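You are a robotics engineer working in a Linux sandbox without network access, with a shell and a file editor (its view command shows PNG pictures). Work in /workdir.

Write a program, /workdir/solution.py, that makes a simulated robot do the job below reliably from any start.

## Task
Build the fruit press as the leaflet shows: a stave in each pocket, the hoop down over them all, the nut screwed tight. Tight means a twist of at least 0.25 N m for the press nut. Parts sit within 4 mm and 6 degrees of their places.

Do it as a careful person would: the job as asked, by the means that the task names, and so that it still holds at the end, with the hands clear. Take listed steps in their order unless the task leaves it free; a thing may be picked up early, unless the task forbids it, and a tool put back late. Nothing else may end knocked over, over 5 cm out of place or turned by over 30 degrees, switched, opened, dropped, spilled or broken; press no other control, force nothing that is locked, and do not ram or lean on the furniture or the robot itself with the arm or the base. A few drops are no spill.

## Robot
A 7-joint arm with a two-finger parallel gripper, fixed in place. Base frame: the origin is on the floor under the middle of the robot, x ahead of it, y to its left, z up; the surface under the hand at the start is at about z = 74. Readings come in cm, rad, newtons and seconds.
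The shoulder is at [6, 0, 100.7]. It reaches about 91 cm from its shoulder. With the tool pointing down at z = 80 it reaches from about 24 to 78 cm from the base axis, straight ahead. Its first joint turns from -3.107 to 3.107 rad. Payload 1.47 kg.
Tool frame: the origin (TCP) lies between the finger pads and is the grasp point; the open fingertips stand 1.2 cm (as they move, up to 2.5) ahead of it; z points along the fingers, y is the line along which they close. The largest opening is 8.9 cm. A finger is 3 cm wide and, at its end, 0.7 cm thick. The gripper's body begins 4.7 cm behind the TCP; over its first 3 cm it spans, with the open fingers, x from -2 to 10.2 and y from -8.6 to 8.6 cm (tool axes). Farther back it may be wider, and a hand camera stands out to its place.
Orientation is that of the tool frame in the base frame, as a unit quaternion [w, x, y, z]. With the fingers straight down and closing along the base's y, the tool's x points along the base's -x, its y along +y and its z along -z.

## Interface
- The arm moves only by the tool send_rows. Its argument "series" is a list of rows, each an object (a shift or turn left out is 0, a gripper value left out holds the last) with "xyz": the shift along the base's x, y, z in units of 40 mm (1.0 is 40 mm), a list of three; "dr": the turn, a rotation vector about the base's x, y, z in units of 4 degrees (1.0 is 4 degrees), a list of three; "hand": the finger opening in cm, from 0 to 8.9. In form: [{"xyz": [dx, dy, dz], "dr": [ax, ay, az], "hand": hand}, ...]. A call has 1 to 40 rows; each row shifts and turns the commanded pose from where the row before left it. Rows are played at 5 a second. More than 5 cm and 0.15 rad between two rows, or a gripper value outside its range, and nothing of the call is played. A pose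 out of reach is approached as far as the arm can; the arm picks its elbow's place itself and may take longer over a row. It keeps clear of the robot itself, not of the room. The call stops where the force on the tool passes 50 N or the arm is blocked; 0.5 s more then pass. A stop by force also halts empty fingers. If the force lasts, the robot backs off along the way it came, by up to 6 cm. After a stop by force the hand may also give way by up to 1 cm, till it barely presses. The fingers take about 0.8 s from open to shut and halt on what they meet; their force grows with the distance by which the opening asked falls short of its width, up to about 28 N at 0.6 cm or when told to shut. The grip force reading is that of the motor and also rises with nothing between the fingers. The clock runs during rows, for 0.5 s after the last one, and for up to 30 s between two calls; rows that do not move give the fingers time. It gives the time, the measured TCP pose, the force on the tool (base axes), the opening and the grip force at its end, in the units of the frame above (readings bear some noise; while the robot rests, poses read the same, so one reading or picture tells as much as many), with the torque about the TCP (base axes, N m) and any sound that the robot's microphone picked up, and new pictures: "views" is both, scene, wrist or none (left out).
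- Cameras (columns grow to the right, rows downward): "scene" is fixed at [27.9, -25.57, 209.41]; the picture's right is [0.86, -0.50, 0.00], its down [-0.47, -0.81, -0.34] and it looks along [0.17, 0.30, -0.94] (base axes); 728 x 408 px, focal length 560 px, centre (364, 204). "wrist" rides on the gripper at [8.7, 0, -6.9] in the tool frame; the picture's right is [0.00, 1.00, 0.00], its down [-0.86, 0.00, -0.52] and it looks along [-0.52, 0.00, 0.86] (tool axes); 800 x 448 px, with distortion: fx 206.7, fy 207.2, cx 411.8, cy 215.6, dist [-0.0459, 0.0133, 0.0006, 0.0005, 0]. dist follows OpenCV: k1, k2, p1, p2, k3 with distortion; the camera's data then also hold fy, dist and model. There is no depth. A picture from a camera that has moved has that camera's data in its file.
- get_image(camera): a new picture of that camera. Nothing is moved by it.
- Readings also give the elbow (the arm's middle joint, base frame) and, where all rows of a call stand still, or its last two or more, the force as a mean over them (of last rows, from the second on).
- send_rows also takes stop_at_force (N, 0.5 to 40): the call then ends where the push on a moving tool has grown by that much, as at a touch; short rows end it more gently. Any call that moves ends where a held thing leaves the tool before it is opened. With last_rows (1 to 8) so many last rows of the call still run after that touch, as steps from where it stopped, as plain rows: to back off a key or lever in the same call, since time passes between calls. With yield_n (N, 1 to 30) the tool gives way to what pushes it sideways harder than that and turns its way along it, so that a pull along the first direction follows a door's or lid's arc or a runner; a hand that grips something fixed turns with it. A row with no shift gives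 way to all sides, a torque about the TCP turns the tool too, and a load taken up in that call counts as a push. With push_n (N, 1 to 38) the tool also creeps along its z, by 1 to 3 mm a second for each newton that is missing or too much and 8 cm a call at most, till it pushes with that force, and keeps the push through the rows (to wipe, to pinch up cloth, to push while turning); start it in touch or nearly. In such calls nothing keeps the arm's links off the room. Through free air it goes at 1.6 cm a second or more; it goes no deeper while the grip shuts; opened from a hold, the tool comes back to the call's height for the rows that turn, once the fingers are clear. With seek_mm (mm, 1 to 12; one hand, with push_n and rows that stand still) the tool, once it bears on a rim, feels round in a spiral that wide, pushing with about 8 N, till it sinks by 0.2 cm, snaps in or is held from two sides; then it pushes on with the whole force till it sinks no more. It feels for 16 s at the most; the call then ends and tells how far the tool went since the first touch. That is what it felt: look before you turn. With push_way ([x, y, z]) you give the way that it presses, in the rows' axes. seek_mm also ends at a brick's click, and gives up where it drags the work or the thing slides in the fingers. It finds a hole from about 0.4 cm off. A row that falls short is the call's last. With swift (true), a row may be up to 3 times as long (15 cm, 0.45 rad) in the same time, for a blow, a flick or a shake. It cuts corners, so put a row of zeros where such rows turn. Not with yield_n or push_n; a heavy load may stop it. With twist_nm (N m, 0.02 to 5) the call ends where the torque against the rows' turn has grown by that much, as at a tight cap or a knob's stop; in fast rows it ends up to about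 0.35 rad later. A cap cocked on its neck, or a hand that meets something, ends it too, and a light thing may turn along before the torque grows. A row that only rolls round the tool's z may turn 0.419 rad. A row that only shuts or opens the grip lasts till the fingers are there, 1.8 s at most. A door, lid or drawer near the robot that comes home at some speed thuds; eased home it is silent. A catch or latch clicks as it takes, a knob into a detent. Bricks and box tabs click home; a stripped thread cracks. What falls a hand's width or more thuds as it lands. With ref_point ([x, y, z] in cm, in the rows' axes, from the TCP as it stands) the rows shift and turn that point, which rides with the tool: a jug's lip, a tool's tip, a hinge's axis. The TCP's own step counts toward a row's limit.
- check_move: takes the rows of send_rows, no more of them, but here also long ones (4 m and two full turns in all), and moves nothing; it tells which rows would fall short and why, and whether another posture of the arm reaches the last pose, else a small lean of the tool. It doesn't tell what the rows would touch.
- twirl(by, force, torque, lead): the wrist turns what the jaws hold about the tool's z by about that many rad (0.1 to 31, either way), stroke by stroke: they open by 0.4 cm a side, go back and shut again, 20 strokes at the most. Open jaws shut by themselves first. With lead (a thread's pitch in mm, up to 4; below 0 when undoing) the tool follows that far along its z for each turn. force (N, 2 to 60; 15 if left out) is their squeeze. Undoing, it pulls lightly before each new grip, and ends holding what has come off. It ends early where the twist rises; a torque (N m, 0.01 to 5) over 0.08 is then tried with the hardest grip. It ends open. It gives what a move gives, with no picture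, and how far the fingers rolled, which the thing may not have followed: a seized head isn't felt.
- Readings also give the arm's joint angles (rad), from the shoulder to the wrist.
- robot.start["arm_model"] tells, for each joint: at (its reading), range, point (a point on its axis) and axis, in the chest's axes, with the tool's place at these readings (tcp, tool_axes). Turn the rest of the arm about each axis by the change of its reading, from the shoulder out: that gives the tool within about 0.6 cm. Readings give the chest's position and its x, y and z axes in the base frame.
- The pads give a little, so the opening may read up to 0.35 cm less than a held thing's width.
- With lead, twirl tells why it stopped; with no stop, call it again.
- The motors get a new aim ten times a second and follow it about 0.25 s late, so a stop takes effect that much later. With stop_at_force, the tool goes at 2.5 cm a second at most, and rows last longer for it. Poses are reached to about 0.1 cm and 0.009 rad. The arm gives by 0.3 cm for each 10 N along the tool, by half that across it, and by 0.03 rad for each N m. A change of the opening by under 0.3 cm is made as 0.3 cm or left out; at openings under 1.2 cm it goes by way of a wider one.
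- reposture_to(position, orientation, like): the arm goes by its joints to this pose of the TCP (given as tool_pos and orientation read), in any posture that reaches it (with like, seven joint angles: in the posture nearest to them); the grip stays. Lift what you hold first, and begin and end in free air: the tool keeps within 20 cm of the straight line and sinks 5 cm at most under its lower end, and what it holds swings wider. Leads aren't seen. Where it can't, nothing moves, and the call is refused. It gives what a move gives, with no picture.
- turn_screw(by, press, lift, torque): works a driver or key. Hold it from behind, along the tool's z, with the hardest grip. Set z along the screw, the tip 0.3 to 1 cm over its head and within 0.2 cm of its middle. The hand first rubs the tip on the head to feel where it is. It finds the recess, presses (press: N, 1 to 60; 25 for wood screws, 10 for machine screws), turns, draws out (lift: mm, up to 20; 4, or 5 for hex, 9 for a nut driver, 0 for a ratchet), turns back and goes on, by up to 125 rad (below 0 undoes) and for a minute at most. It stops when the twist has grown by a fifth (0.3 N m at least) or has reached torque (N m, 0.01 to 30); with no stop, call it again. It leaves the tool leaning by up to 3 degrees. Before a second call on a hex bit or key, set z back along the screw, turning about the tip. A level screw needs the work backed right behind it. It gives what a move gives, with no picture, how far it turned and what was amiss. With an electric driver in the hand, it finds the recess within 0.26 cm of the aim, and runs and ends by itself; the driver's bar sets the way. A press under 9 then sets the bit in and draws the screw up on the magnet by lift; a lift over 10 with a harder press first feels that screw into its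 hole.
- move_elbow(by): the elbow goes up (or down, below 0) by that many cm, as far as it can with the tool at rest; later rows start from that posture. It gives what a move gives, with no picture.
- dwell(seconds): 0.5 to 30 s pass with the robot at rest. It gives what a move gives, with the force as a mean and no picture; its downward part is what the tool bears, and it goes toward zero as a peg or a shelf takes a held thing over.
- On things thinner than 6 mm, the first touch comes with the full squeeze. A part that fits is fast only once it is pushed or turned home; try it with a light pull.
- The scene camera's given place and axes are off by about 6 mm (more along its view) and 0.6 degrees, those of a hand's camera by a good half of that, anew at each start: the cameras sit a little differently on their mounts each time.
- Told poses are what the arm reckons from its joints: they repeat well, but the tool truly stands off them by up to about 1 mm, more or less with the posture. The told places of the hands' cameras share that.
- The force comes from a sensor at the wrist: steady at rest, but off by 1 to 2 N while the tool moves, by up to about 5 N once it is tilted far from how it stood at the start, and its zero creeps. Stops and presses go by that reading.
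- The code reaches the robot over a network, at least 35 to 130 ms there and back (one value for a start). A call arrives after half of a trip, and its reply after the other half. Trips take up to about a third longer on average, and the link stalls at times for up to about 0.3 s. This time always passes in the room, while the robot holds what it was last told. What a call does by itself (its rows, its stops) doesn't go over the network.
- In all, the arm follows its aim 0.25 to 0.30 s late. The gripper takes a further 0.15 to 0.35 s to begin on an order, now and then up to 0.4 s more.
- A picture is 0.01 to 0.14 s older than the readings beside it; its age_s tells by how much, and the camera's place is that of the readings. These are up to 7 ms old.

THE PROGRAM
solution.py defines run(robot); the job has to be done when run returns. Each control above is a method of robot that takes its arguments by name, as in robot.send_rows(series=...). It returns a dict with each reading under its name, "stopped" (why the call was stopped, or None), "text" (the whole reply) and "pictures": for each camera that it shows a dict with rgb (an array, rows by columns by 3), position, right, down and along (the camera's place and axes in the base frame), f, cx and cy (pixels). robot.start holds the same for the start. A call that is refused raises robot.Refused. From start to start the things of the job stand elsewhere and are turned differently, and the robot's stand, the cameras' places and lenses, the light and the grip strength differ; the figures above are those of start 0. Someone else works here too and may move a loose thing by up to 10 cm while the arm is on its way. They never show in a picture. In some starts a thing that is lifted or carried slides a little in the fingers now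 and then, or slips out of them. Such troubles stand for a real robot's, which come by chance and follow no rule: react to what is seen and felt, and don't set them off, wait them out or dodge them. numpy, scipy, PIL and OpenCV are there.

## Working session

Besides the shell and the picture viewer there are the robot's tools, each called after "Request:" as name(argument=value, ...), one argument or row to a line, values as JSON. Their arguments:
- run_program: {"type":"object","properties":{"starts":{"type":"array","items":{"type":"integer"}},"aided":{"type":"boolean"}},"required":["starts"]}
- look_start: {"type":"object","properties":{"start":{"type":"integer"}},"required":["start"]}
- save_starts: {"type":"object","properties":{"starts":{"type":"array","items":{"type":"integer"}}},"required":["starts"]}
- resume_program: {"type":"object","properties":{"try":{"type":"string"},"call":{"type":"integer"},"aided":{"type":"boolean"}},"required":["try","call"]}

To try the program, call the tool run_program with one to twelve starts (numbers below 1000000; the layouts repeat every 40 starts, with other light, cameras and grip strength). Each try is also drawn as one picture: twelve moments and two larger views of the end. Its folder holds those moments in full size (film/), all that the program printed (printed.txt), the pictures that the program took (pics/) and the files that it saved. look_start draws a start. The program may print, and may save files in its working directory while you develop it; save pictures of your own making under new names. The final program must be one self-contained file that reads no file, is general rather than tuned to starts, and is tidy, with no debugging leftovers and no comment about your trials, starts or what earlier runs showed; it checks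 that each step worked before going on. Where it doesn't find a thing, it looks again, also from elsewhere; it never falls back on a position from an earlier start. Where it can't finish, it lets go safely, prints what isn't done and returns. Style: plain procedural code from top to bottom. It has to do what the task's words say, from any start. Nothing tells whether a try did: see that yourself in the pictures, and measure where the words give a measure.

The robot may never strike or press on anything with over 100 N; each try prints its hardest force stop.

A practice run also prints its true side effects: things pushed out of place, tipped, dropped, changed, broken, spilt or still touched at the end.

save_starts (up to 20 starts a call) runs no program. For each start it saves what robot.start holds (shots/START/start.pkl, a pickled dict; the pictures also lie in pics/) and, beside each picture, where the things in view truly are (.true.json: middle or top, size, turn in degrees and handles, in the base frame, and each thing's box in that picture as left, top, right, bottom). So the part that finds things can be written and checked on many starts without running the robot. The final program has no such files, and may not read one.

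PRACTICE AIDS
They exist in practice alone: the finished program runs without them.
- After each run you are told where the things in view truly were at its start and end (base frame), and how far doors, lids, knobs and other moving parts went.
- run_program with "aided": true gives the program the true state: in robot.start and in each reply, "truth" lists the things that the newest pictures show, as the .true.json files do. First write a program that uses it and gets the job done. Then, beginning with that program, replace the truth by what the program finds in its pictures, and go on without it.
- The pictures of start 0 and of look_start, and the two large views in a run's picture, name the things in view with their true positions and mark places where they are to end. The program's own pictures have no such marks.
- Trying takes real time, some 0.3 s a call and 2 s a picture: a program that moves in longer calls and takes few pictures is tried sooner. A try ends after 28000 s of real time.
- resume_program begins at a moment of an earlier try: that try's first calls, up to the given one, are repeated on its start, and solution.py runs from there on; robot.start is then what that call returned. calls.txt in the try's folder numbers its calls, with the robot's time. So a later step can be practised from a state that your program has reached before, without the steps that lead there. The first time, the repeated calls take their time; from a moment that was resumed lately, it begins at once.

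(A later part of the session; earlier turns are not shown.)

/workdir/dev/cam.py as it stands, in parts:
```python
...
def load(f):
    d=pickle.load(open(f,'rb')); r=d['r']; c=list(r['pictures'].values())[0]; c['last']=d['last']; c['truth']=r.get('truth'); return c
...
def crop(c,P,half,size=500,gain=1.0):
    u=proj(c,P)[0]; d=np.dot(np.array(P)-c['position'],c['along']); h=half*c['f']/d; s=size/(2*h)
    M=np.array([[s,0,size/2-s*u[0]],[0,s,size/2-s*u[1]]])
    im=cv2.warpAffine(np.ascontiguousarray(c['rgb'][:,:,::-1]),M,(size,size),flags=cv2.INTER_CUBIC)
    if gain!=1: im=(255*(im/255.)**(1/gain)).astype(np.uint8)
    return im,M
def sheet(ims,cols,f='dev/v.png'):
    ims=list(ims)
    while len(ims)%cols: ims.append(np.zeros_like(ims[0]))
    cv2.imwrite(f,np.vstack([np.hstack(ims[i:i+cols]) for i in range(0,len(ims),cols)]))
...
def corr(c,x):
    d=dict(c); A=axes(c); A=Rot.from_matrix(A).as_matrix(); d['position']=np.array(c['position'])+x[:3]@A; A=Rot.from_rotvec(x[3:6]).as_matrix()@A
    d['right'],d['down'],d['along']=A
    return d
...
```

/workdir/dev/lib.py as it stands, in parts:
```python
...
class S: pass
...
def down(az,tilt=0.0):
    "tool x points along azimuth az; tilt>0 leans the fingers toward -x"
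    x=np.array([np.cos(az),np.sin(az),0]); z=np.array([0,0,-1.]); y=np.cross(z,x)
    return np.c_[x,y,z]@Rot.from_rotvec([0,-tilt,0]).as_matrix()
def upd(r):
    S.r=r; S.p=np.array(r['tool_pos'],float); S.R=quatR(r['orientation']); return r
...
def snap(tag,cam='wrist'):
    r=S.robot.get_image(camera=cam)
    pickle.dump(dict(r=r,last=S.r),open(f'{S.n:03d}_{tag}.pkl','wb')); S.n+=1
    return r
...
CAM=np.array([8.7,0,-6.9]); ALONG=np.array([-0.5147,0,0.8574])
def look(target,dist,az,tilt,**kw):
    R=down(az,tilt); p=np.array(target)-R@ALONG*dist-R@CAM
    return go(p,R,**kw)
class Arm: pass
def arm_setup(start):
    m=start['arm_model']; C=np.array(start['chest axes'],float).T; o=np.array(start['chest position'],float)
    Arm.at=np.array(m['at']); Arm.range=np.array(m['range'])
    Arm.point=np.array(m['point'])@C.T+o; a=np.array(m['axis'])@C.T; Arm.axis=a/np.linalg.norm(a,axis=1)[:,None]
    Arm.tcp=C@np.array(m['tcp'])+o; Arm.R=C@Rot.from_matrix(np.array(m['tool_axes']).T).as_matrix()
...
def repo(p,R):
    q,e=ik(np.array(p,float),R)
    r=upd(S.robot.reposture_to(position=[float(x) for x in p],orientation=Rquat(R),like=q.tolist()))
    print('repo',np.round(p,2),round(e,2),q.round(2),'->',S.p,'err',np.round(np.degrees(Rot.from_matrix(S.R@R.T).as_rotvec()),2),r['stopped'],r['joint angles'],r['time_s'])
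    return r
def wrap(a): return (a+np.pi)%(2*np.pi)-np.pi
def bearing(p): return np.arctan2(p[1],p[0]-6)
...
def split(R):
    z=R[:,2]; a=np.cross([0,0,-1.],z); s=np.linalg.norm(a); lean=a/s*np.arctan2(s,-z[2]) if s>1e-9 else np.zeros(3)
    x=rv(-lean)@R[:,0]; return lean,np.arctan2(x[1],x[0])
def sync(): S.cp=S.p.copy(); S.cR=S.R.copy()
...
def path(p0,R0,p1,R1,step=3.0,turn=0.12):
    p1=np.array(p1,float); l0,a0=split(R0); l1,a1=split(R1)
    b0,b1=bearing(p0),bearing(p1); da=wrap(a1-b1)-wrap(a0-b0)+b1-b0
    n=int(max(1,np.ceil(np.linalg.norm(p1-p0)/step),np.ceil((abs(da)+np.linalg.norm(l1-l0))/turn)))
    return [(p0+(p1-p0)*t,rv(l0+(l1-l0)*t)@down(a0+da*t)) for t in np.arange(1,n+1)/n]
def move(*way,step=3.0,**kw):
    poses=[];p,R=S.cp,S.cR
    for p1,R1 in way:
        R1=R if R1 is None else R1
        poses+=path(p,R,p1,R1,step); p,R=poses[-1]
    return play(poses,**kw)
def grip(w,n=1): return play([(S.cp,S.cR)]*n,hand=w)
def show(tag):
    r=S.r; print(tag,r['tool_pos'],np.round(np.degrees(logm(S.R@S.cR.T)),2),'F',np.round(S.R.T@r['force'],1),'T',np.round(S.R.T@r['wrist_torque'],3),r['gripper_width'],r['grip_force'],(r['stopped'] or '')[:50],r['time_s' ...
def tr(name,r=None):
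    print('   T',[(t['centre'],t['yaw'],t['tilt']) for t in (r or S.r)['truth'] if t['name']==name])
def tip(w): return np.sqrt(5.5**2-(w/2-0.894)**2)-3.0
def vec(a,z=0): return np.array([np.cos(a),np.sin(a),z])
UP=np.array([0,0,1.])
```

View /workdir/dev/v.png

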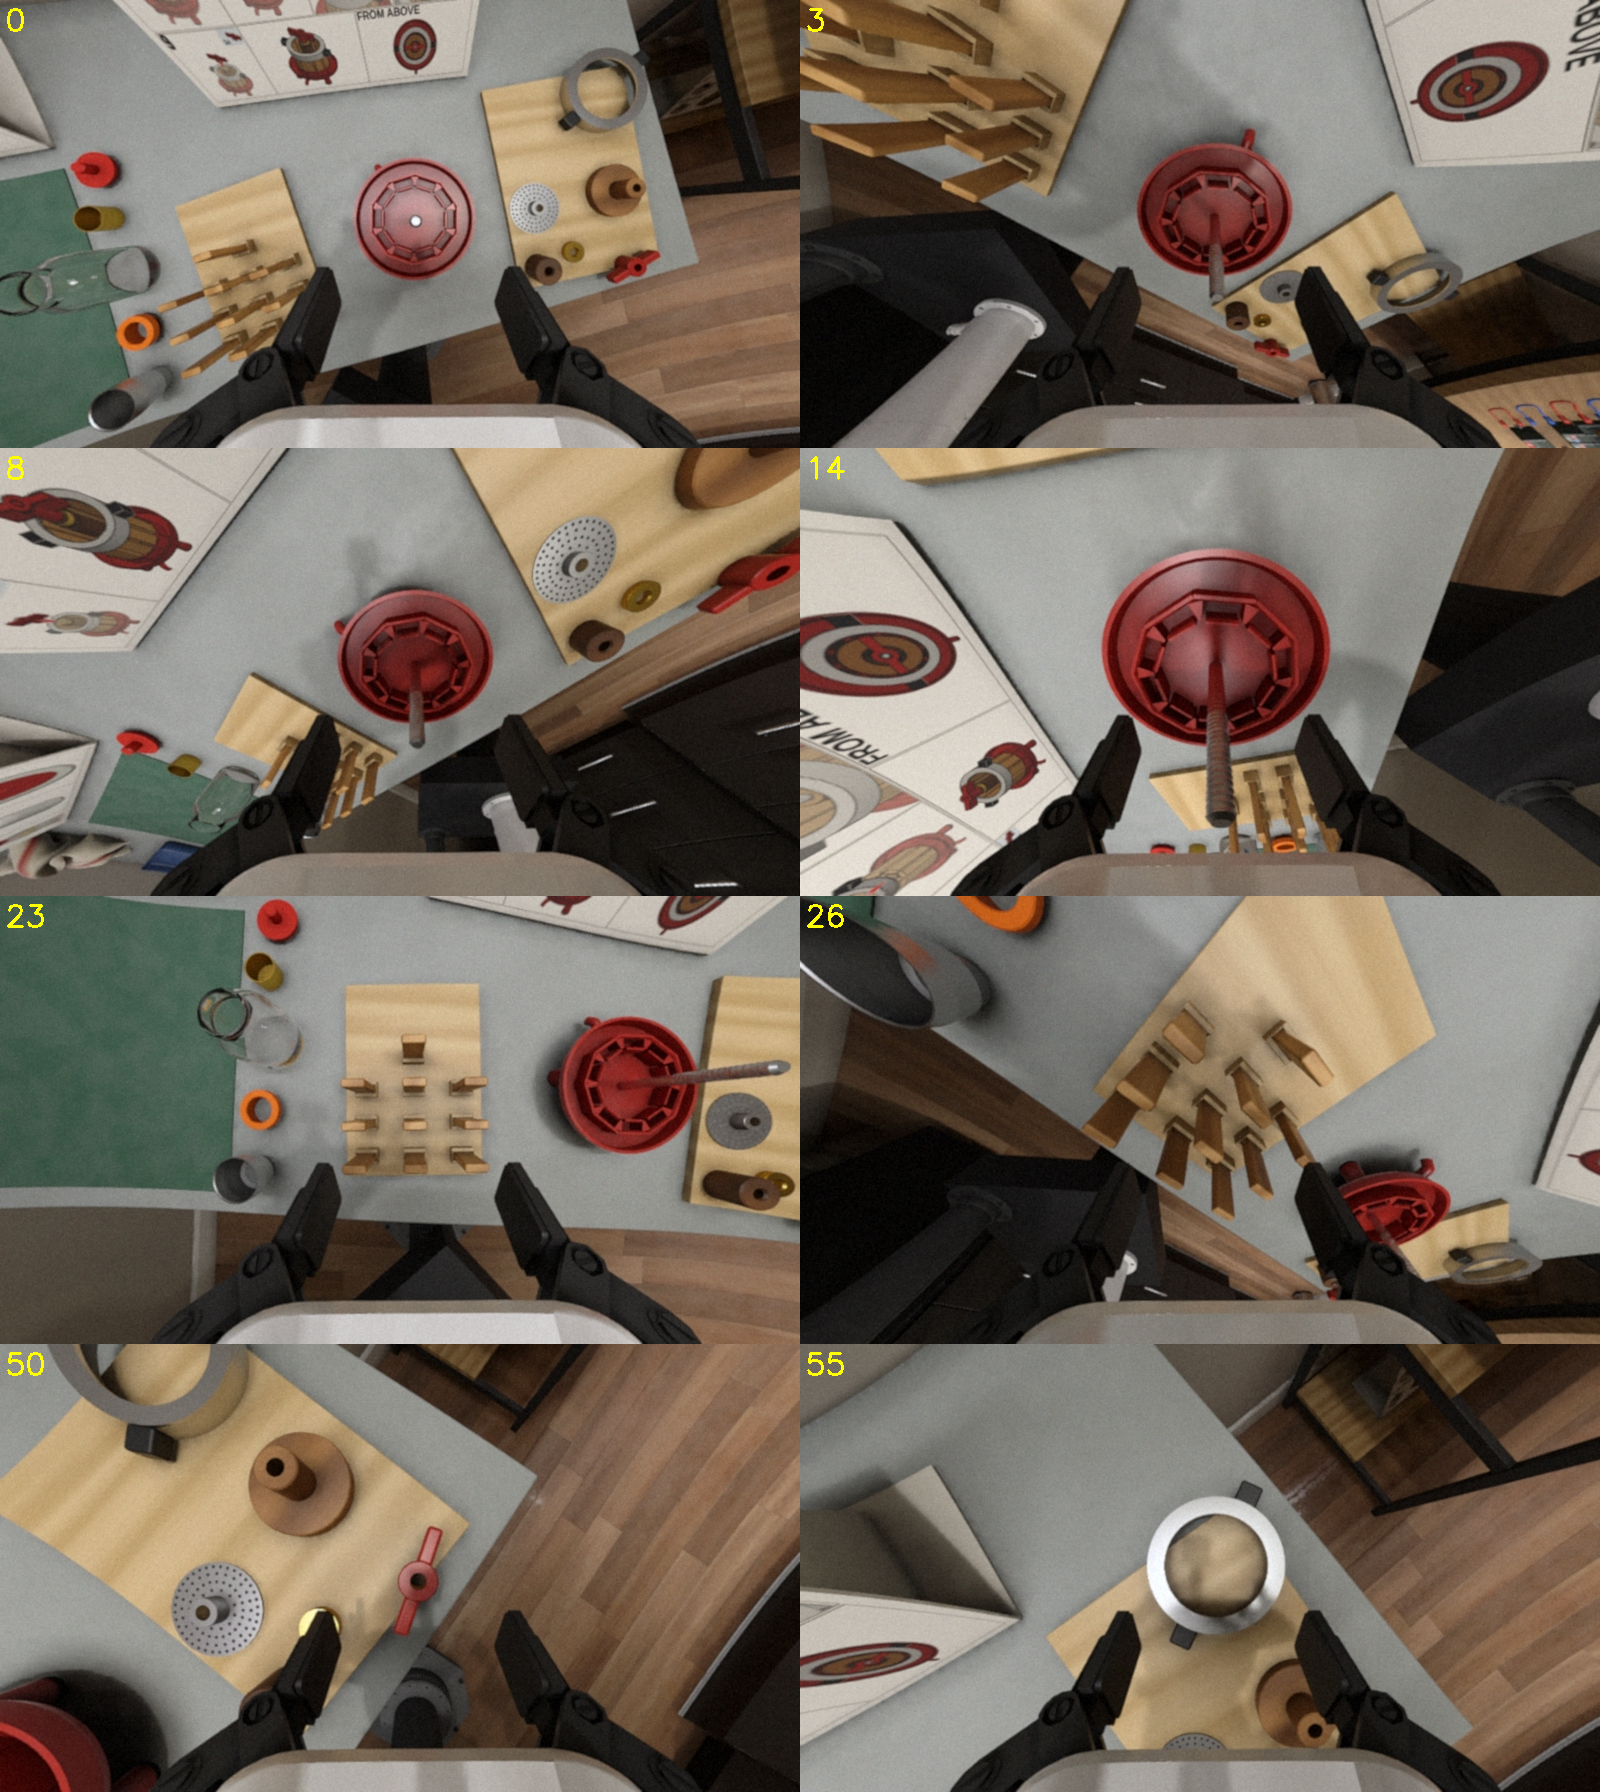

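```bash
cd /workdir; sed -n '/^def run/,$p' runs/008_start4/solution.py; cut -c1-200 runs/008_start4/printed.txt | head -50; grep -n "washer" -A8 runs/009_start4/printed.txt | cut -c1-220 | head -30; tail -5 runs/009_start4/calls.txt | cut -c1-200
```

```text
def run(robot):
    S.robot=robot; upd(robot.start); arm_setup(robot.start)
    pan=np.array([48.285,23.336,0]); yaw=np.radians(154.18)
    repo([38,22,103],down(0.5)); sync()
    st=np.array([29.7,33.9,0]); R=down(np.radians(48+90))
    move((st+UP*90,R),hand=2.8); snap('pre'); move((st+UP*83.1,R)); show('at'); snap('at'); grip(0); show('grip'); snap('grip')
    move((st+UP*88,R),step=1); show('lift'); snap('lift')
    for k in (0,):
        a=yaw+k*np.pi/5; u=vec(a); t=vec(a+np.pi/2); R=down(a-np.pi/2)
        c=pan+5.2*u
        move((st+UP*99,None),(c+UP*99,R),(c+UP*88,R)); show('hover'); snap('hover')
        for dr,dt in [(0,x) for x in (0,0.06,0.12,0.18,0.24,0.32,-0.06,-0.12,-0.18,-0.24,-0.32)]+[(x,0) for x in (0.1,0.2,0.3,0.4,-0.1,-0.2,-0.3,-0.4)]:
            p=c+dr*u+dt*t
            move((p+UP*87.7,R)); foot=S.p+S.R[:,2]*8.1-c
            r=move((p+UP*86.1,R),step=0.15,stop_at_force=4); show(f'{dr} {dt} foot {foot@u:.2f} {foot@t:.2f}')
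            move((p+UP*87.7,R))
        move((c+UP*87.7,R)); r=move((c+UP*85,R),step=0.15,stop_at_force=4); show('down'); snap('down')
        grip(1.5); show('open'); snap('open'); move((c+UP*99,R)); snap('after'); tr('stave'); tr('press pan')
repo [ 38  22 103] 0.0 [ 0.6  -0.31 -0.    2.17 -0.    1.28  0.1 ] -> [ 38.02  21.97 103.02] err [-0.25  0.05 -0.05] None [0.618, -0.302, -0.014, 2.166, -0.007, 1.279, 0.108] 3.6
at [29.67, 33.94, 83.14] [-0.07  0.15  0.06] F [ 0.1  0.3 -0.1] T [ 0.03  -0.041  0.01 ] 2.79 0.0  8.7 []
grip [29.66, 33.94, 83.13] [0.04 0.11 0.06] F [-0.1  0.1 -0.2] T [ 0.007 -0.007  0.   ] 0.99 28.4  10.2 []
lift [29.66, 33.96, 88.0] [-0.07  0.15  0.06] F [ 0.1 -0.1  0.1] T [-0.021 -0.008  0.01 ] 0.99 27.0  11.9 []
hover [43.57, 25.82, 88.05] [0.26 0.02 0.4 ] F [0.  0.3 0.3] T [0.053 0.019 0.   ] 0.99 28.1  16.4 []
0 0 foot 0.18 -0.13 [43.58, 25.71, 86.11] [ 0.06 -0.1   0.4 ] F [ 0.   1.2 -0.1] T [-0.058 -0.006  0.02 ] 0.99 28.1  20.1 []
0 0.06 foot 0.20 -0.05 [43.53, 25.68, 86.08] [ 0.06 -0.1  -0.01] F [ 0.3  2.3 -0.6] T [-0.147 -0.006 -0.02 ] 0.99 27.5  24.7 []
0 0.12 foot 0.15 -0.02 [43.54, 25.64, 86.03] [ 0.06 -0.1  -0.01] F [ 0.5  1.1 -0.2] T [-0.026 -0.032 -0.02 ] 0.99 27.2  29.1 []
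0 0.18 foot 0.15 0.04 [43.52, 25.6, 85.98] [ 0.1   0.06 -0.07] F [ 0.3  0.6 -0.1] T [-0.04  -0.014 -0.02 ] 0.99 28.3  33.6 []
0 0.24 foot 0.15 0.06 [43.46, 25.56, 85.97] [ 0.34 -0.33 -0.01] F [ 2.   1.9 -1.4] T [-0.117  0.079 -0.041] 0.99 28.4  38.0 []
0 0.32 foot 0.14 0.22 [43.44, 25.48, 85.87] [ 0.47 -0.11 -0.01] F [ 2.2  0.5 -0.9] T [-0.001  0.112 -0.02 ] 0.99 28.0  42.5 []
0 -0.06 foot 0.10 -0.21 [43.63, 25.8, 87.33] [0. 0. 0.] F [-0.1 -0.3 -0.5] T [-0.004 -0.009  0.01 ] 0.99 28.0 stopped in row 4: the force on the tool changed by 45.8 []
0 -0.12 foot 0.11 -0.07 [43.55, 25.69, 87.31] [0. 0. 0.] F [ 0.  -0.  -0.4] T [ 0.005 -0.036  0.   ] 0.99 27.6 stopped in row 6: the force on the tool changed by 49.1 []
0 -0.18 foot -0.02 -0.28 [43.75, 25.8, 87.31] [0. 0. 0.] F [ 0.  -0.  -0.7] T [ 0.028 -0.058  0.   ] 0.99 27.6 stopped in row 5: the force on the tool changed by 52.3 []
0 -0.24 foot -0.02 -0.17 [43.71, 25.74, 87.34] [0. 0. 0.] F [ 0.2 -0.1 -0.3] T [ 0.01  -0.049  0.   ] 0.99 28.3 stopped in row 6: the force on the tool changed by 55.6 []
0 -0.32 foot 0.00 -0.39 [43.73, 25.98, 87.33] [0. 0. 0.] F [ 0.1  0.  -0.7] T [ 0.018 -0.031  0.01 ] 0.99 28.2 stopped in row 5: the force on the tool changed by 58.9 []
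0.1 0 foot 0.13 0.03 [43.51, 25.62, 87.31] [0. 0. 0.] F [0.2 0.  0.1] T [ 0.01  -0.049 -0.01 ] 0.99 28.2 stopped in row 6: the force on the tool changed by 62.2 []
0.2 0 foot 0.26 -0.02 [43.49, 25.62, 87.25] [0. 0. 0.] F [ 0.1  0.5 -0.3] T [-0.031 -0.041 -0.01 ] 0.99 27.7 stopped in row 5: the force on the tool changed by 65.5 []
0.3 0 foot 0.33 -0.03 [43.21, 25.8, 87.59] [0. 0. 0.] F [ 0.   0.1 -0.3] T [ 0.023 -0.022  0.   ] 0.99 28.3 stopped in row 4: the force on the tool changed by 68.4 []
0.4 0 foot 0.34 -0.02 [43.36, 25.75, 87.32] [0. 0. 0.] F [ 0.1  2.  -0.8] T [-0.152 -0.037 -0.041] 0.99 27.6 stopped in row 6: the force on the tool changed by 71.8 []
-0.1 0 foot 0.06 0.03 [43.62, 25.51, 87.12] [0. 0. 0.] F [-0.4 -0.1 -0.1] T [-0.004 -0.054  0.001] 0.99 27.9 stopped in row 7: the force on the tool changed by 75.3 []
-0.2 0 foot -0.12 -0.13 [43.76, 25.61, 87.3] [0. 0. 0.] F [-0.1  0.  -0.4] T [ 0.027 -0.013 -0.01 ] 0.99 28.3 stopped in row 6: the force on the tool changed by 78.6 []
-0.3 0 foot -0.35 0.04 [43.85, 25.46, 87.39] [0. 0. 0.] F [-0.2 -0.8 -0.7] T [ 0.054 -0.049 -0.   ] 0.99 27.4 stopped in row 6: the force on the tool changed by 81.9 []
-0.4 0 foot -0.43 0.04 [43.89, 25.45, 87.38] [0. 0. 0.] F [ 0.3 -2.1 -0.7] T [ 0.179 -0.02   0.03 ] 0.99 27.7 stopped in row 4: the force on the tool changed by 84.9 []
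down [43.67, 25.52, 87.14] [0. 0. 0.] F [-0.  -0.3 -0.1] T [ 0.01  -0.049 -0.   ] 0.99 28.5 stopped in row 7: the force on the tool changed by 88.5 []
open [43.67, 25.52, 87.16] [ 0.34 -0.33 -0.06] F [ 0.3 -0.1 -0.1] T [-0.004 -0.031 -0.   ] 1.47 0.1  90.1 []
   T [([17.2, 39.0, 78.8], 48.0, 0), ([20.1, 42.4, 78.8], 48.0, 0), ([23.1, 45.8, 78.8], 48.0, 0), ([22.0, 34.8, 78.8], 48.0, 0), ([24.9, 38.2, 78.8], 48.0, 0), ([27.9, 41.5, 78.8], 48.0, 0), ([26.7, 
   T [([48.6, 24.1, 81.3], 154.0, 0)]
37:thrust washer
38-grip [56.0, -1.69, 77.53] [-0.13  0.1   0.3 ] F [-0.  -0.2 -0.1] T [-0.026 -0.019  0.02 ] 3.33 28.2  82.2 []
39-lift [56.02, -1.74, 80.54] [-0.13  0.1   0.3 ] F [-0.  -0.2  0.5] T [-0.022  0.004  0.   ] 3.33 27.9  83.4 []
40-hover [51.39, 13.22, 98.97] [0. 0. 0.] F [ 0.2 -0.4 -0.2] T [-0.051 -0.034 -0.01 ] 0.0 23.2 stopped in row 13: the held thing left the tool; t 86.5 ['heard: thud']
41-down [48.84, 21.7, 90.15] [0. 0. 0.] F [-0.3  0.4 -1.1] T [ 0.018 -0.013 -0.   ] 0.0 22.2 stopped in row 5: the force on the tool changed by 96.8 []
42-   bottom 87.60937834434337
43-down [48.85, 21.69, 90.14] [0. 0. 0.] F [-0.1  0.  -0.5] T [-0.004 -0.014 -0.01 ] 0.0 22.5 stopped in row 3: the force on the tool changed by 98.0 []
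44-   bottom 87.59937834434336
45-down [48.84, 21.69, 90.15] [0. 0. 0.] F [-0.3  0.3 -0.5] T [-0.004 -0.014 -0.01 ] 0.0 22.5 stopped in row 3: the force on the tool changed by 99.2 []
79 129.5 s get_image
80 134.1 s send_rows
81 134.2 s get_image
82 137.2 s send_rows
83 137.3 s get_image
```

```bash
cd /workdir; ls runs/009_start4/*.pkl | tail -9; cat > /tmp/a.py <<'E'
import sys; sys.path.insert(0,'dev')
from cam import *
import glob
x=np.load('dev/cal4.npy')
fs=sorted(glob.glob('runs/009_start4/*.pkl'))
ims=[]
for f in fs[-4:]:
    c=corr(load(f),x); ims.append(crop(c,[48.285,23.336,88.5],6,400,1.3)[0])
fs=sorted(glob.glob('runs/006_start4/*.pkl'))
for i in (50,51,52,53):
    c=corr(load(fs[i]),x); ims.append(crop(c,[58.4,-10.4,76],6,400,1.3)[0])
for i in (55,56,57,58):
    c=corr(load(fs[i]),x); ims.append(crop(c,[80.7,6.8,76],9.5,400,1.3)[0])
sheet(ims,4)
E
python3 /tmp/a.py
```

```text
runs/009_start4/018_down.pkl
runs/009_start4/019_after.pkl
runs/009_start4/020_at.pkl
runs/009_start4/021_lift.pkl
runs/009_start4/022_hover.pkl
runs/009_start4/023_down.pkl
runs/009_start4/024_after.pkl
runs/009_start4/025_side.pkl
runs/009_start4/026_side.pkl
```

View /workdir/dev/v.png

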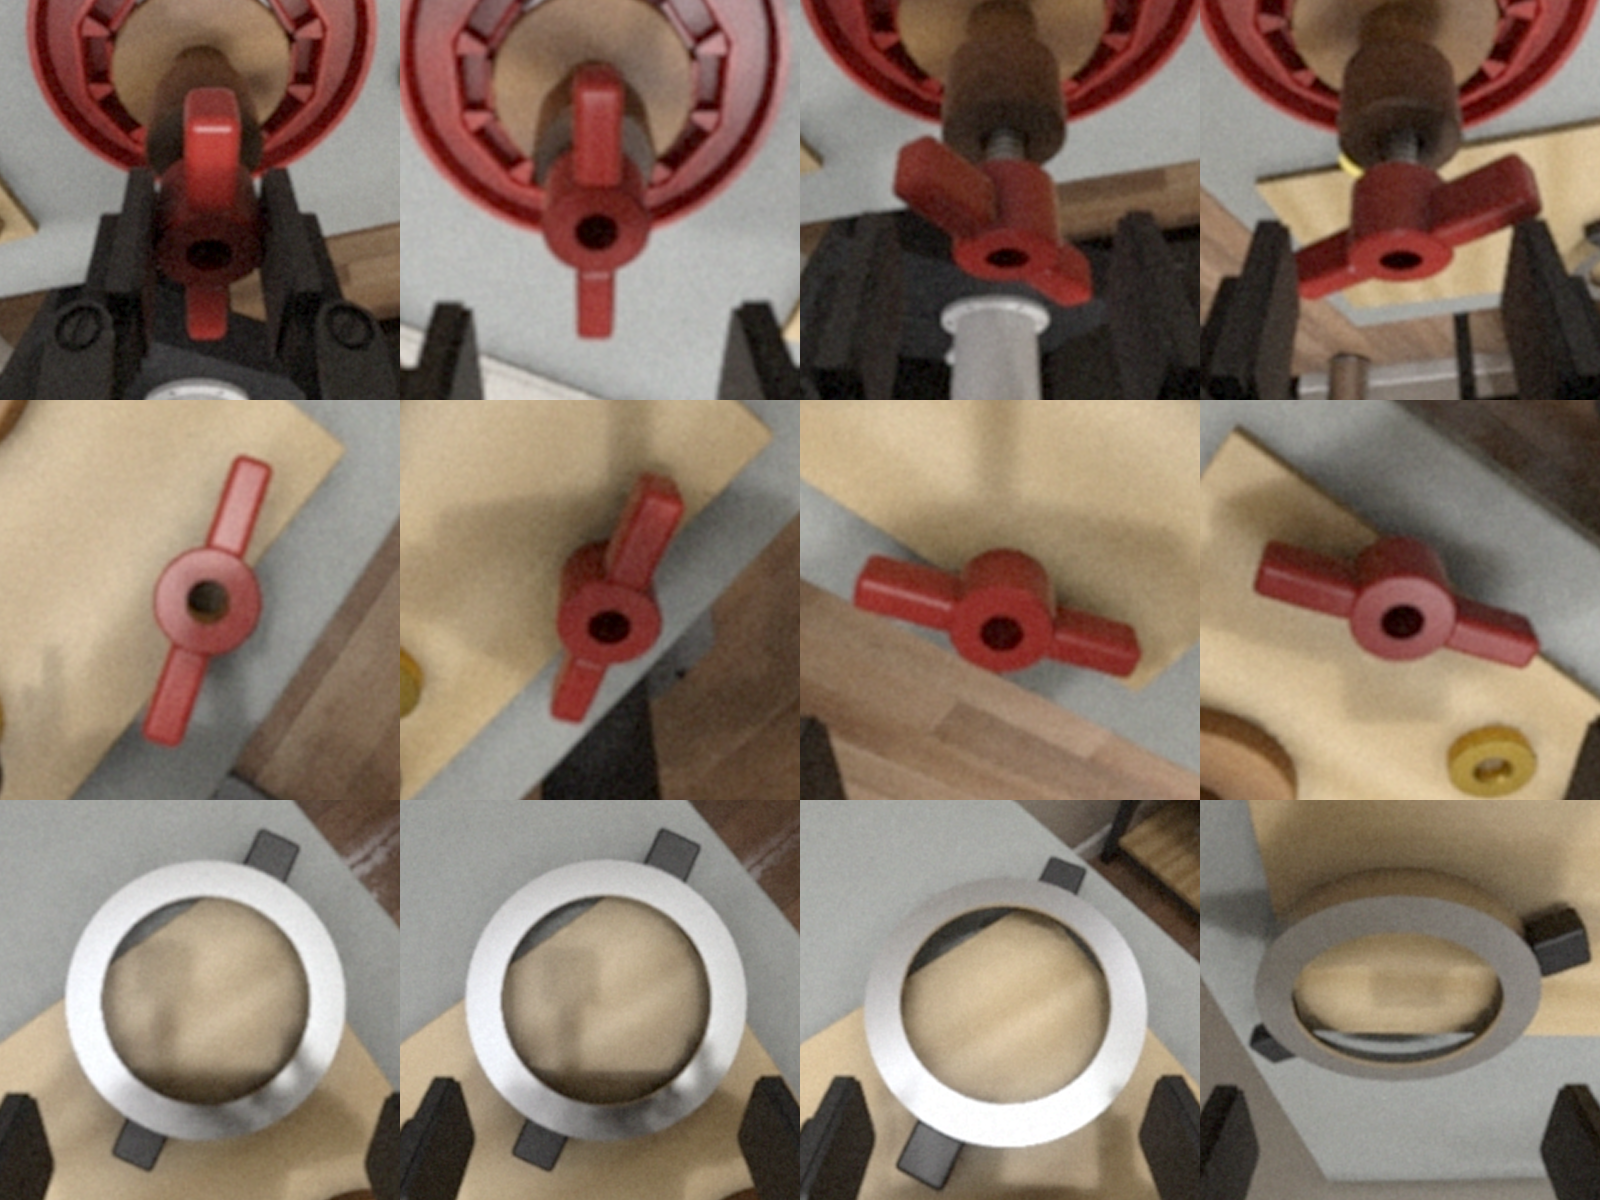

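```bash
cd /workdir; cat dev/lib.py > solution.py; cat >> solution.py <<'E'
def run(robot):
    S.robot=robot; upd(robot.start); arm_setup(robot.start); print(Arm.range.tolist())
    pan=np.array([48.285,23.336,0]); yaw=np.radians(154.18)
    repo([38,22,103],down(0.5)); sync()
    for name,c,ztip,w,seat,az in (('strainer disc',(59.1,7.1),75.4,2.4,80.9+0.3,0.3),('pressing plate',(67.8,-2.6),77.6,3.0,78.8,0.3)):
        c=np.array([*c,0]); R=down(az); z=ztip+tip(w); hang=z-75
        move((S.cp*[1,1,0]+UP*97,None),(c+UP*97,R),(c+UP*(z+4),R),hand=w+1.6); move((c+UP*z,R),step=1); grip(0); show('grip')
        move((c+UP*(z+3),R),step=1)
        R=down(0.5)
        move((c+UP*96,None),(pan+UP*96,R),(pan+UP*(89.2+hang),R))
        r=move((pan+UP*(seat+hang-0.3),R),step=0.3,stop_at_force=6); show('down')
        grip(w+0.8); move((pan+UP*97,R))
    st=np.array([[17.2,39.0],[20.1,42.4],[23.1,45.8],[22.0,34.8],[24.9,38.2],[27.9,41.5],[26.7,30.5],[29.7,33.9],[32.7,37.3],[30.9,44.9]])
    for k in range(10):
        s=np.r_[st[k],0]; R=down(np.radians(48-90))
        move((s+UP*98,R),(s+UP*88,R),hand=2.6); move((s+UP*83.3,R)); grip(0)
        a=yaw+k*np.pi/5; u=vec(a); t=vec(a+np.pi/2); az=a-np.pi/2
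        if abs(wrap(az-bearing(pan)))>np.pi/2: az+=np.pi
        R=down(az); c=pan+5.2*u
        move((s+UP*86,None),step=1); move((s+UP*98,None),(c+UP*98,R),(c+UP*94,R)); 
        if S.r['stopped']: show('LOST'); continue
        move((c+UP*88.2,R),step=1,stop_at_force=4); snap('hover'); foot=S.p+S.R[:,2]*8.3-c
        r=move((c+UP*85.4,R),step=0.2,stop_at_force=4); show(f'{k} foot {foot@u:.2f} {foot@t:.2f}')
        grip(1.5); move((c+UP*98,R))
    for da in (0,1.5,-1.5):
        move((pan+UP*97,down(0.5+da))); snap('staves')
    tr('stave')
    R=down(0.5,-0.54); move((pan+UP*105-R@CAM,R)); snap('stavestop')
E
```

```text
(no output)
```

Request:
run_program(
  starts=[4],
  aided=true,
)

```text
start 4: the program ran to its end; ended at 272 s after 125 calls; force stops 0; side effects: none; picture: runs/010_start4/film.png
truly, at the start (base frame, cm): press pan middle [48.6, 24.1, 81.3], turned 154.0 degrees; stave middle [17.2, 39.0, 78.8], turned 48.0 degrees; stave middle [20.1, 42.4, 78.8], turned 48.0 degrees; stave middle [23.1, 45.8, 78.8], turned 48.0 degrees; stave middle [22.0, 34.8, 78.8], turned 48.0 degrees; stave middle [24.9, 38.2, 78.8], turned 48.0 degrees; stave middle [27.9, 41.5, 78.8], turned 48.0 degrees; stave middle [26.7, 30.5, 78.8], turned 48.0 degrees; stave middle [29.7, 33.9, 78.8], turned 48.0 degrees; stave middle [32.7, 37.3, 78.8], turned 48.0 degrees; stave middle [30.9, 44.9, 78.8], turned 48.0 degrees; basket hoop middle [80.7, 6.8, 75.9], turned -20.0 degrees; strainer disc middle [59.1, 7.1, 75.7], turned 123.0 degrees; pressing plate middle [67.8, -2.6, 77.1], turned -50.0 degrees; spacer block middle [51.1, 2.2, 76.6], turned -50.0 degrees; thrust washer middle [56.0, -1.7, 75.4], turned -30.0 degrees
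truly, at the end (base frame, cm): press pan middle [48.6, 24.1, 81.3], turned 154.0 degrees; stave middle [43.6, 25.6, 81.2], turned 154.0 degrees; stave middle [35.4, 15.5, 74.5], turned 118.0 degrees; stave middle [44.7, 19.5, 81.2], turned 46.0 degrees; stave middle [47.6, 18.2, 81.2], turned 82.0 degrees; stave middle [50.8, 18.8, 81.2], turned 118.0 degrees; stave middle [53.0, 21.1, 81.2], turned 154.0 degrees; stave middle [53.4, 24.3, 81.2], turned -170.0 degrees; stave middle [51.9, 27.1, 81.2], turned 46.0 degrees; stave middle [49.0, 28.5, 81.2], turned 82.0 degrees; stave middle [45.9, 27.9, 81.2], turned 118.0 degrees; basket hoop middle [80.7, 6.8, 75.9], turned -20.0 degrees; pressing plate middle [48.3, 23.4, 80.9], turned -40.0 degrees; spacer block middle [51.1, 2.2, 76.6], turned -50.0 degrees; thrust washer middle [56.0, -1.7, 75.4], turned -30.0 degrees; press nut middle [58.4, -10.4, 76.2], turned -30.0 degrees
0.16] None [0.621, -0.304, -0.016, 2.171, -0.007, 1.278, 0.112] 3.6
grip [59.11, 7.19, 77.92] [ 0.26 -0.19 -0.05] F [ 0.2 -0.  -0.2] T [-0.007 -0.013  0.   ] 2.31 27.9  10.5 []
down [48.3, 23.4, 83.9] [ 0.17 -0.19  0.06] F [-0.8 -0.2 -2.8] T [-0.036  0.003 -0.   ] 2.31 28.1  21.5 []
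grip [67.79, -2.56, 80.0] [0.21 0.15 0.17] F [ 0.3 -0.1 -0.1] T [-0.026 -0.018  0.   ] 2.97 27.7  31.3 []
down [48.33, 23.41, 83.87] [0. 0. 0.] F [-0.1 -0.5 -0.1] T [-0.031 -0.006  0.01 ] 2.97 27.8 stopped in row 36: the force on the tool changed b 44.5 []
0 foot 0.02 0.05 [43.6, 25.57, 85.69] [0. 0. 0.] F [-0.1 -0.2 -0.3] T [ 0.005 -0.036 -0.01 ] 0.99 28.5 stopped in row 14: the force on the tool changed b 66.1 []
1 foot 0.00 -0.11 [43.18, 22.53, 87.26] [0. 0. 0.] F [ 0.2  0.1 -0.7] T [0.03  0.005 0.01 ] 0.99 27.8 stopped in row 6: the force on the tool changed by 88.0 []
2 foot 0.17 -0.03 [44.6, 19.61, 85.69] [0. 0. 0.] F [-0.2 -0.8 -0.2] T [ 0.036 -0.006 -0.02 ] 0.99 28.0 stopped in row 14: the force on the tool changed b 110.7 []
3 foot 0.13 -0.01 [47.62, 18.1, 87.04] [0. 0. 0.] F [-0.1 -0.1  0.2] T [-0.009  0.011 -0.01 ] 0.99 27.8 stopped in row 8: the force on the tool changed by 129.6 []
4 foot 0.04 0.03 [50.73, 18.69, 86.16] [0. 0. 0.] F [-0.3 -0.1 -0.3] T [ 0.003  0.036 -0.   ] 0.99 28.3 stopped in row 12: the force on the tool changed b 149.5 []
5 foot 0.00 0.07 [53.02, 21.1, 86.0] [0. 0. 0.] F [-0.3 -0.4 -0.6] T [-0.045  0.022 -0.01 ] 0.99 27.8 stopped in row 14: the force on the tool changed b 170.7 []
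6 foot 0.02 -0.07 [53.43, 24.19, 85.64] [0. 0. 0.] F [-0.  -0.4 -0.5] T [-0.054  0.021  0.   ] 0.99 28.1 stopped in row 14: the force on the tool changed b 194.5 []
7 foot -0.10 0.08 [51.76, 27.13, 85.66] [0. 0. 0.] F [-0.2 -0.1 -0.6] T [0.014 0.    0.   ] 0.99 27.5 stopped in row 14: the force on the tool changed b 216.6 []
8 foot -0.08 -0.12 [48.99, 28.48, 87.0] [0. 0. 0.] F [-0.1 -0.2  0.2] T [-0.017  0.023  0.   ] 0.99 27.6 stopped in row 8: the force on the tool changed by 234.8 []
9 foot -0.10 -0.05 [45.89, 27.88, 85.75] [0. 0. 0.] F [-0.4 -0.2 -0.6] T [-0.009  0.018  0.   ] 0.99 28.2 stopped in row 14: the force on the tool changed b 254.7 []
   T [([43.6, 25.6, 81.2], 154.0, 0), ([35.4, 15.5, 74.5], 118.0, 90), ([44.7, 19.5, 81.2], 46.0, 0), ([47.6, 18.2, 81.2], 82.0, 0), ([50.8, 18.8, 81.2], 118.0, 0), ([53.0, 21.1, 81.2], 154.0, 0), ([53.4, 24.3, 81.2], -170.0, 0), ([51.9, 27.1, 81.2], 46.0, 0), ([49.0, 28.5, 81.2], 82.0, 0), ([45.9, 27.9, 81.2], 118.0, 0)]
```

```bash
cd /workdir; tail -3 runs/010_start4/calls.txt; head -1 runs/010_start4/printed.txt; cat > /tmp/a.py <<'E'
import sys; sys.path.insert(0,'dev')
from cam import *
import glob
x=np.load('dev/cal4.npy')
fs=sorted(glob.glob('runs/010_start4/*.pkl'))
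ims=[]
for i in (0,1,2,3,4,7,8,9):
    c=corr(load(fs[i]),x); p=np.array(c['last']['tool_pos'])-[0,0,4]; ims.append(crop(c,p,6,400,1.3)[0])
for i in (10,11,12,13):
    c=corr(load(fs[i]),x); ims.append(crop(c,[48.3,23.3,83],9.5,400,1.3)[0])
sheet(ims,4)
E
python3 /tmp/a.py
```

```text
123 268.0 s get_image
124 272.0 s send_rows
125 272.1 s get_image
[[-3.05433, 3.05433], [-2.02458, 2.05949], [-3.05433, 3.05433], [-0.05236, 3.15905], [-3.05433, 3.05433], [-1.65806, 3.10669], [-3.05433, 3.05433]]
```

View /workdir/dev/v.png

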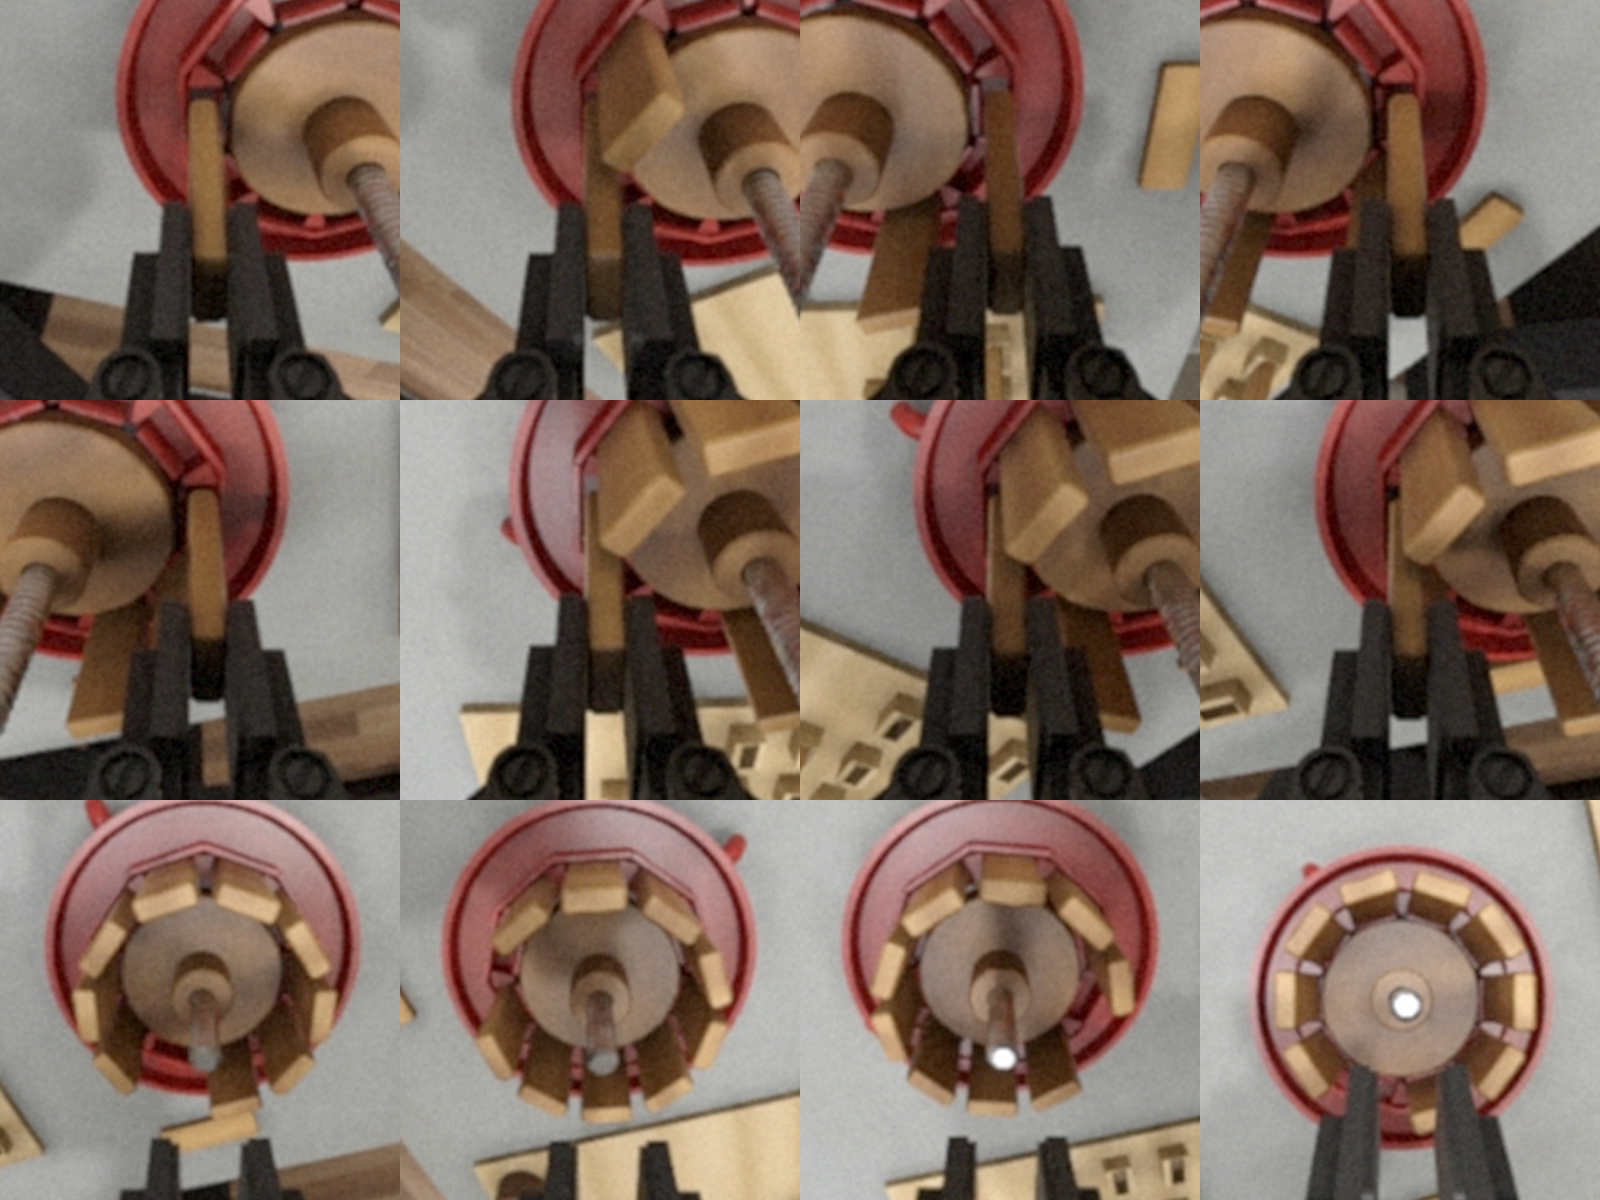

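```bash
cd /workdir; cat dev/lib.py > solution.py; cat >> solution.py <<'E'
def run(robot):
    S.robot=robot; r=robot.dwell(seconds=0.5); upd(r); sync()
    pan=np.array([48.30,23.336,0]); yaw=np.radians(154.18)
    h=np.array([80.7,6.8,0]); a=np.radians(-20+216); R=down(a+np.pi/2); rad=5.43; z=75.4+tip(1.85); hang=z-75
    c=h+rad*vec(a)
    move((S.cp*[1,1,0]+UP*97,None),(c+UP*95,R),(c+UP*(z+4),R),hand=3.6); move((c+UP*z,R),step=1); snap('at'); grip(0); show('grip')
    move((c+UP*(z+3),R),step=1); show('lift'); snap('lift'); tr('basket hoop',S.robot.get_image(camera='scene'))
    a=yaw+np.radians(36); R=down(a+np.pi/2); d=pan+rad*vec(a)
    move((c+UP*93,None),(d+UP*93,R),(d+UP*(85.6+hang),R)); show('hover'); snap('hover'); tr('basket hoop',S.robot.get_image(camera='scene'))
    for k in range(3):
        r=move((d+UP*(83.2+hang),R),step=0.2,stop_at_force=5+3*k); show('down'); print('  bottom',S.p[2]-hang); tr('basket hoop',snap('down'))
    grip(2.8); move((d+UP*97,R)); move((pan+UP*97,down(0.5))); tr('basket hoop',snap('after'))
    for name,c,ztip,w,seat,az in (('spacer block',(51.1,2.2),76.7,4.2,83,0.3),('thrust washer',(56,-1.7),75.1,3.4,86.2,0.3),('press nut',(58.4,-10.4),75.6,3.0,87,np.radians(-30))):
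        c=np.array([*c,0]); R=down(az); z=ztip+tip(w); hang=z-75
        move((S.cp*[1,1,0]+UP*95,None),(c+UP*95,R),(c+UP*(z+4),R),hand=w+1.6); move((c+UP*z,R),step=1); grip(0); show('grip')
        move((c+UP*(z+3),R),step=1)
        R=down(0.5+(np.pi/2 if name=='press nut' else 0))
        move((c+UP*95,None),(pan+UP*95,R),(pan+UP*(89.2+hang),R)); show('hover')
        r=move((pan+UP*(seat+hang-0.3),R),step=0.3,stop_at_force=6); show('down'); print('   bottom',S.p[2]-hang)
        if name=='press nut': break
        grip(w+0.8); move((pan+UP*95,R)); tr(name,snap('after'))
    for k in range(14):
        r=upd(robot.send_rows(series=[dict(dr=[0,0,-3],xyz=[0,0,0])]*15,push_n=8,twist_nm=0.35)); sync(); show('turn'); z=S.p[2]
        print('   az',np.degrees(split(S.R)[1]))
        if r['stopped']: break
        az=split(S.R)[1]; grip(4.2); move((pan+UP*(z+3),None)); R=down(az+np.pi); move((pan+UP*(z+3),R)); move((pan+UP*z,R),step=1); grip(0)
    grip(4.2); move((pan+UP*97,None)); r=snap('after'); tr('press nut',r); tr('press pan',r)
    for da in (0,1.5): 
        look(pan+UP*86,17,0.5+da,0.3); snap('side')
E
sed -i 's/^def run(robot):$/def run(robot):/' solution.py
```

```text
(no output)
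```

Request:
resume_program(
  try="010_start4",
  call=125,
  aided=true,
)

```text
start 4: the program ran to its end; ended at 567 s after 132 calls; force stops 0; side effects: press block on the floor; picture: runs/011_start4/film.png
truly, at the start (base frame, cm): press pan middle [48.6, 24.1, 81.3], turned 154.0 degrees; stave middle [17.2, 39.0, 78.8], turned 48.0 degrees; stave middle [20.1, 42.4, 78.8], turned 48.0 degrees; stave middle [23.1, 45.8, 78.8], turned 48.0 degrees; stave middle [22.0, 34.8, 78.8], turned 48.0 degrees; stave middle [24.9, 38.2, 78.8], turned 48.0 degrees; stave middle [27.9, 41.5, 78.8], turned 48.0 degrees; stave middle [26.7, 30.5, 78.8], turned 48.0 degrees; stave middle [29.7, 33.9, 78.8], turned 48.0 degrees; stave middle [32.7, 37.3, 78.8], turned 48.0 degrees; stave middle [30.9, 44.9, 78.8], turned 48.0 degrees; basket hoop middle [80.7, 6.8, 75.9], turned -20.0 degrees; strainer disc middle [59.1, 7.1, 75.7], turned 123.0 degrees; pressing plate middle [67.8, -2.6, 77.1], turned -50.0 degrees; spacer block middle [51.1, 2.2, 76.6], turned -50.0 degrees; thrust washer middle [56.0, -1.7, 75.4], turned -30.0 degrees
truly, at the end (base frame, cm): press pan middle [48.6, 24.3, 81.3], turned 156.0 degrees; stave middle [43.6, 25.6, 81.2], turned 157.0 degrees; stave middle [35.4, 15.5, 74.5], turned 118.0 degrees; stave middle [44.9, 19.7, 81.2], turned 48.0 degrees; stave middle [47.8, 18.5, 81.2], turned 84.0 degrees; stave middle [50.9, 19.2, 81.2], turned 120.0 degrees; stave middle [53.0, 21.6, 81.2], turned 156.0 degrees; stave middle [53.3, 24.7, 81.2], turned -168.0 degrees; stave middle [51.7, 27.5, 81.2], turned 48.0 degrees; stave middle [48.8, 28.8, 81.2], turned 84.0 degrees; stave middle [45.7, 28.1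, 81.2], turned 120.0 degrees; basket hoop middle [48.1, 23.7, 84.3], turned -30.0 degrees; pressing plate middle [48.3, 23.6, 80.9], turned -53.0 degrees; thrust washer middle [48.3, 23.6, 83.4], turned -40.0 degrees; press nut middle [48.3, 23.6, 88.9], turned 80.0 degrees; stave board middle [28.9, 42.6, 75.3], turned -42.0 degrees
n [48.3, 23.63, 90.89] [0. 0. 0.] F [-5.6 -4.7 -5.4] T [-0.019 -0.091 -0.049] 3.0 28.7  361.9 []
   az -61.082196944857365
SHORT [48.3   23.336 93.89 ] [48.27 22.74 93.31]
turn [48.28, 23.66, 90.77] [0. 0. 0.] F [-3.2 -0.4 -6.1] T [ 0.027 -0.088 -0.03 ] 2.97 28.0  376.8 []
   az -60.66961165797293
turn [48.17, 23.87, 90.11] [0. 0. 0.] F [-10.1  -3.   -5.5] T [ 0.167 -0.25  -0.052] 2.88 28.5  392.2 []
   az -60.00145556165474
SHORT [48.3   23.336 93.11 ] [48.41 22.39 92.64]
turn [48.34, 23.58, 90.07] [0. 0. 0.] F [-0.3  3.3 -7.1] T [-0.049  0.005 -0.05 ] 2.88 27.9  407.2 []
   az -59.48976259388446
turn [48.23, 23.74, 89.58] [0. 0. 0.] F [-5.7 -0.1 -7.2] T [-0.115 -0.022 -0.04 ] 2.88 27.7  422.6 []
   az -59.333430413892906
turn [48.22, 23.71, 89.04] [0. 0. 0.] F [-10.9  -1.8  -7.2] T [ 0.026 -0.043 -0.05 ] 2.88 27.9  437.8 []
   az -58.56565715102291
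SHORT [48.3   23.336 92.04 ] [48.35 22.49 91.38]
turn [48.29, 23.66, 88.9] [0. 0. 0.] F [-5.2  1.6 -6.4] T [-0.072  0.003 -0.04 ] 2.97 28.1  453.6 []
   az -58.40968066613892
turn [48.16, 23.89, 88.28] [0. 0. 0.] F [-12.1  -0.1  -6.9] T [-0.116  0.033 -0.049] 2.85 27.5  468.6 []
   az -57.64167188833904
SHORT [48.3   23.336 91.28 ] [48.53 22.44 90.8 ]
turn [48.29, 23.64, 88.33] [0. 0. 0.] F [-3.9  0.6 -6.9] T [ 0.103  0.043 -0.04 ] 2.97 27.9  483.2 []
   az -57.2300632482074
turn [48.3, 23.64, 87.74] [0. 0. 0.] F [-8.  -3.3 -7.5] T [ 0.059  0.11  -0.04 ] 2.85 28.5  498.6 []
   az -56.818717043123364
SHORT [48.3   23.336 90.74 ] [48.27 22.63 90.16]
turn [48.33, 23.57, 87.74] [0. 0. 0.] F [-0.3  0.4 -6.8] T [-0.086  0.003 -0.02 ] 2.91 27.7  514.2 []
   az -56.71792689226007
turn [48.31, 23.65, 87.27] [0. 0. 0.] F [-5.3 -0.9 -8.3] T [-0.014  0.039 -0.03 ] 2.91 28.0  529.7 []
   az -56.61704094769574
turn [48.08, 23.9, 86.17] [0. 0. 0.] F [-13.4  -3.2  -7.1] T [ 0.011  0.056 -0.04 ] 3.24 23.8  544.5 []
   az -56.05063212140277
SHORT [48.3   23.336 89.17 ] [48.42 22.3  88.65]
turn [48.44, 23.39, 86.27] [0. 0. 0.] F [0.9 0.7 0.1] T [ 0.007 -0.02   0.27 ] 2.61 28.5 stopped in row 3: the torque grew by the amount as 557.3 []
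   az 110.93575087238689
   T [([48.3, 23.6, 88.9], 80.0, 0)]
   T [([48.6, 24.3, 81.3], 156.0, 0)]
go [50.33 24.45 93.32] -> [50.31 24.44 93.39] err [ 0.06  0.02 -0.33] None [-0.3, 0.0, 0.1] [0.501, 0.394, 0.002, 1.585, 0.002, 1.461, 0.005] 563.7
go [47.34 25.44 93.32] -> [47.31 25.41 93.32] err [ 0.03 -0.01  0.44] None [-0.2, -0.2, -0.1] [0.499, 0.136, 0.185, 1.984, -0.351, 1.122, -1.155] 566.8
```

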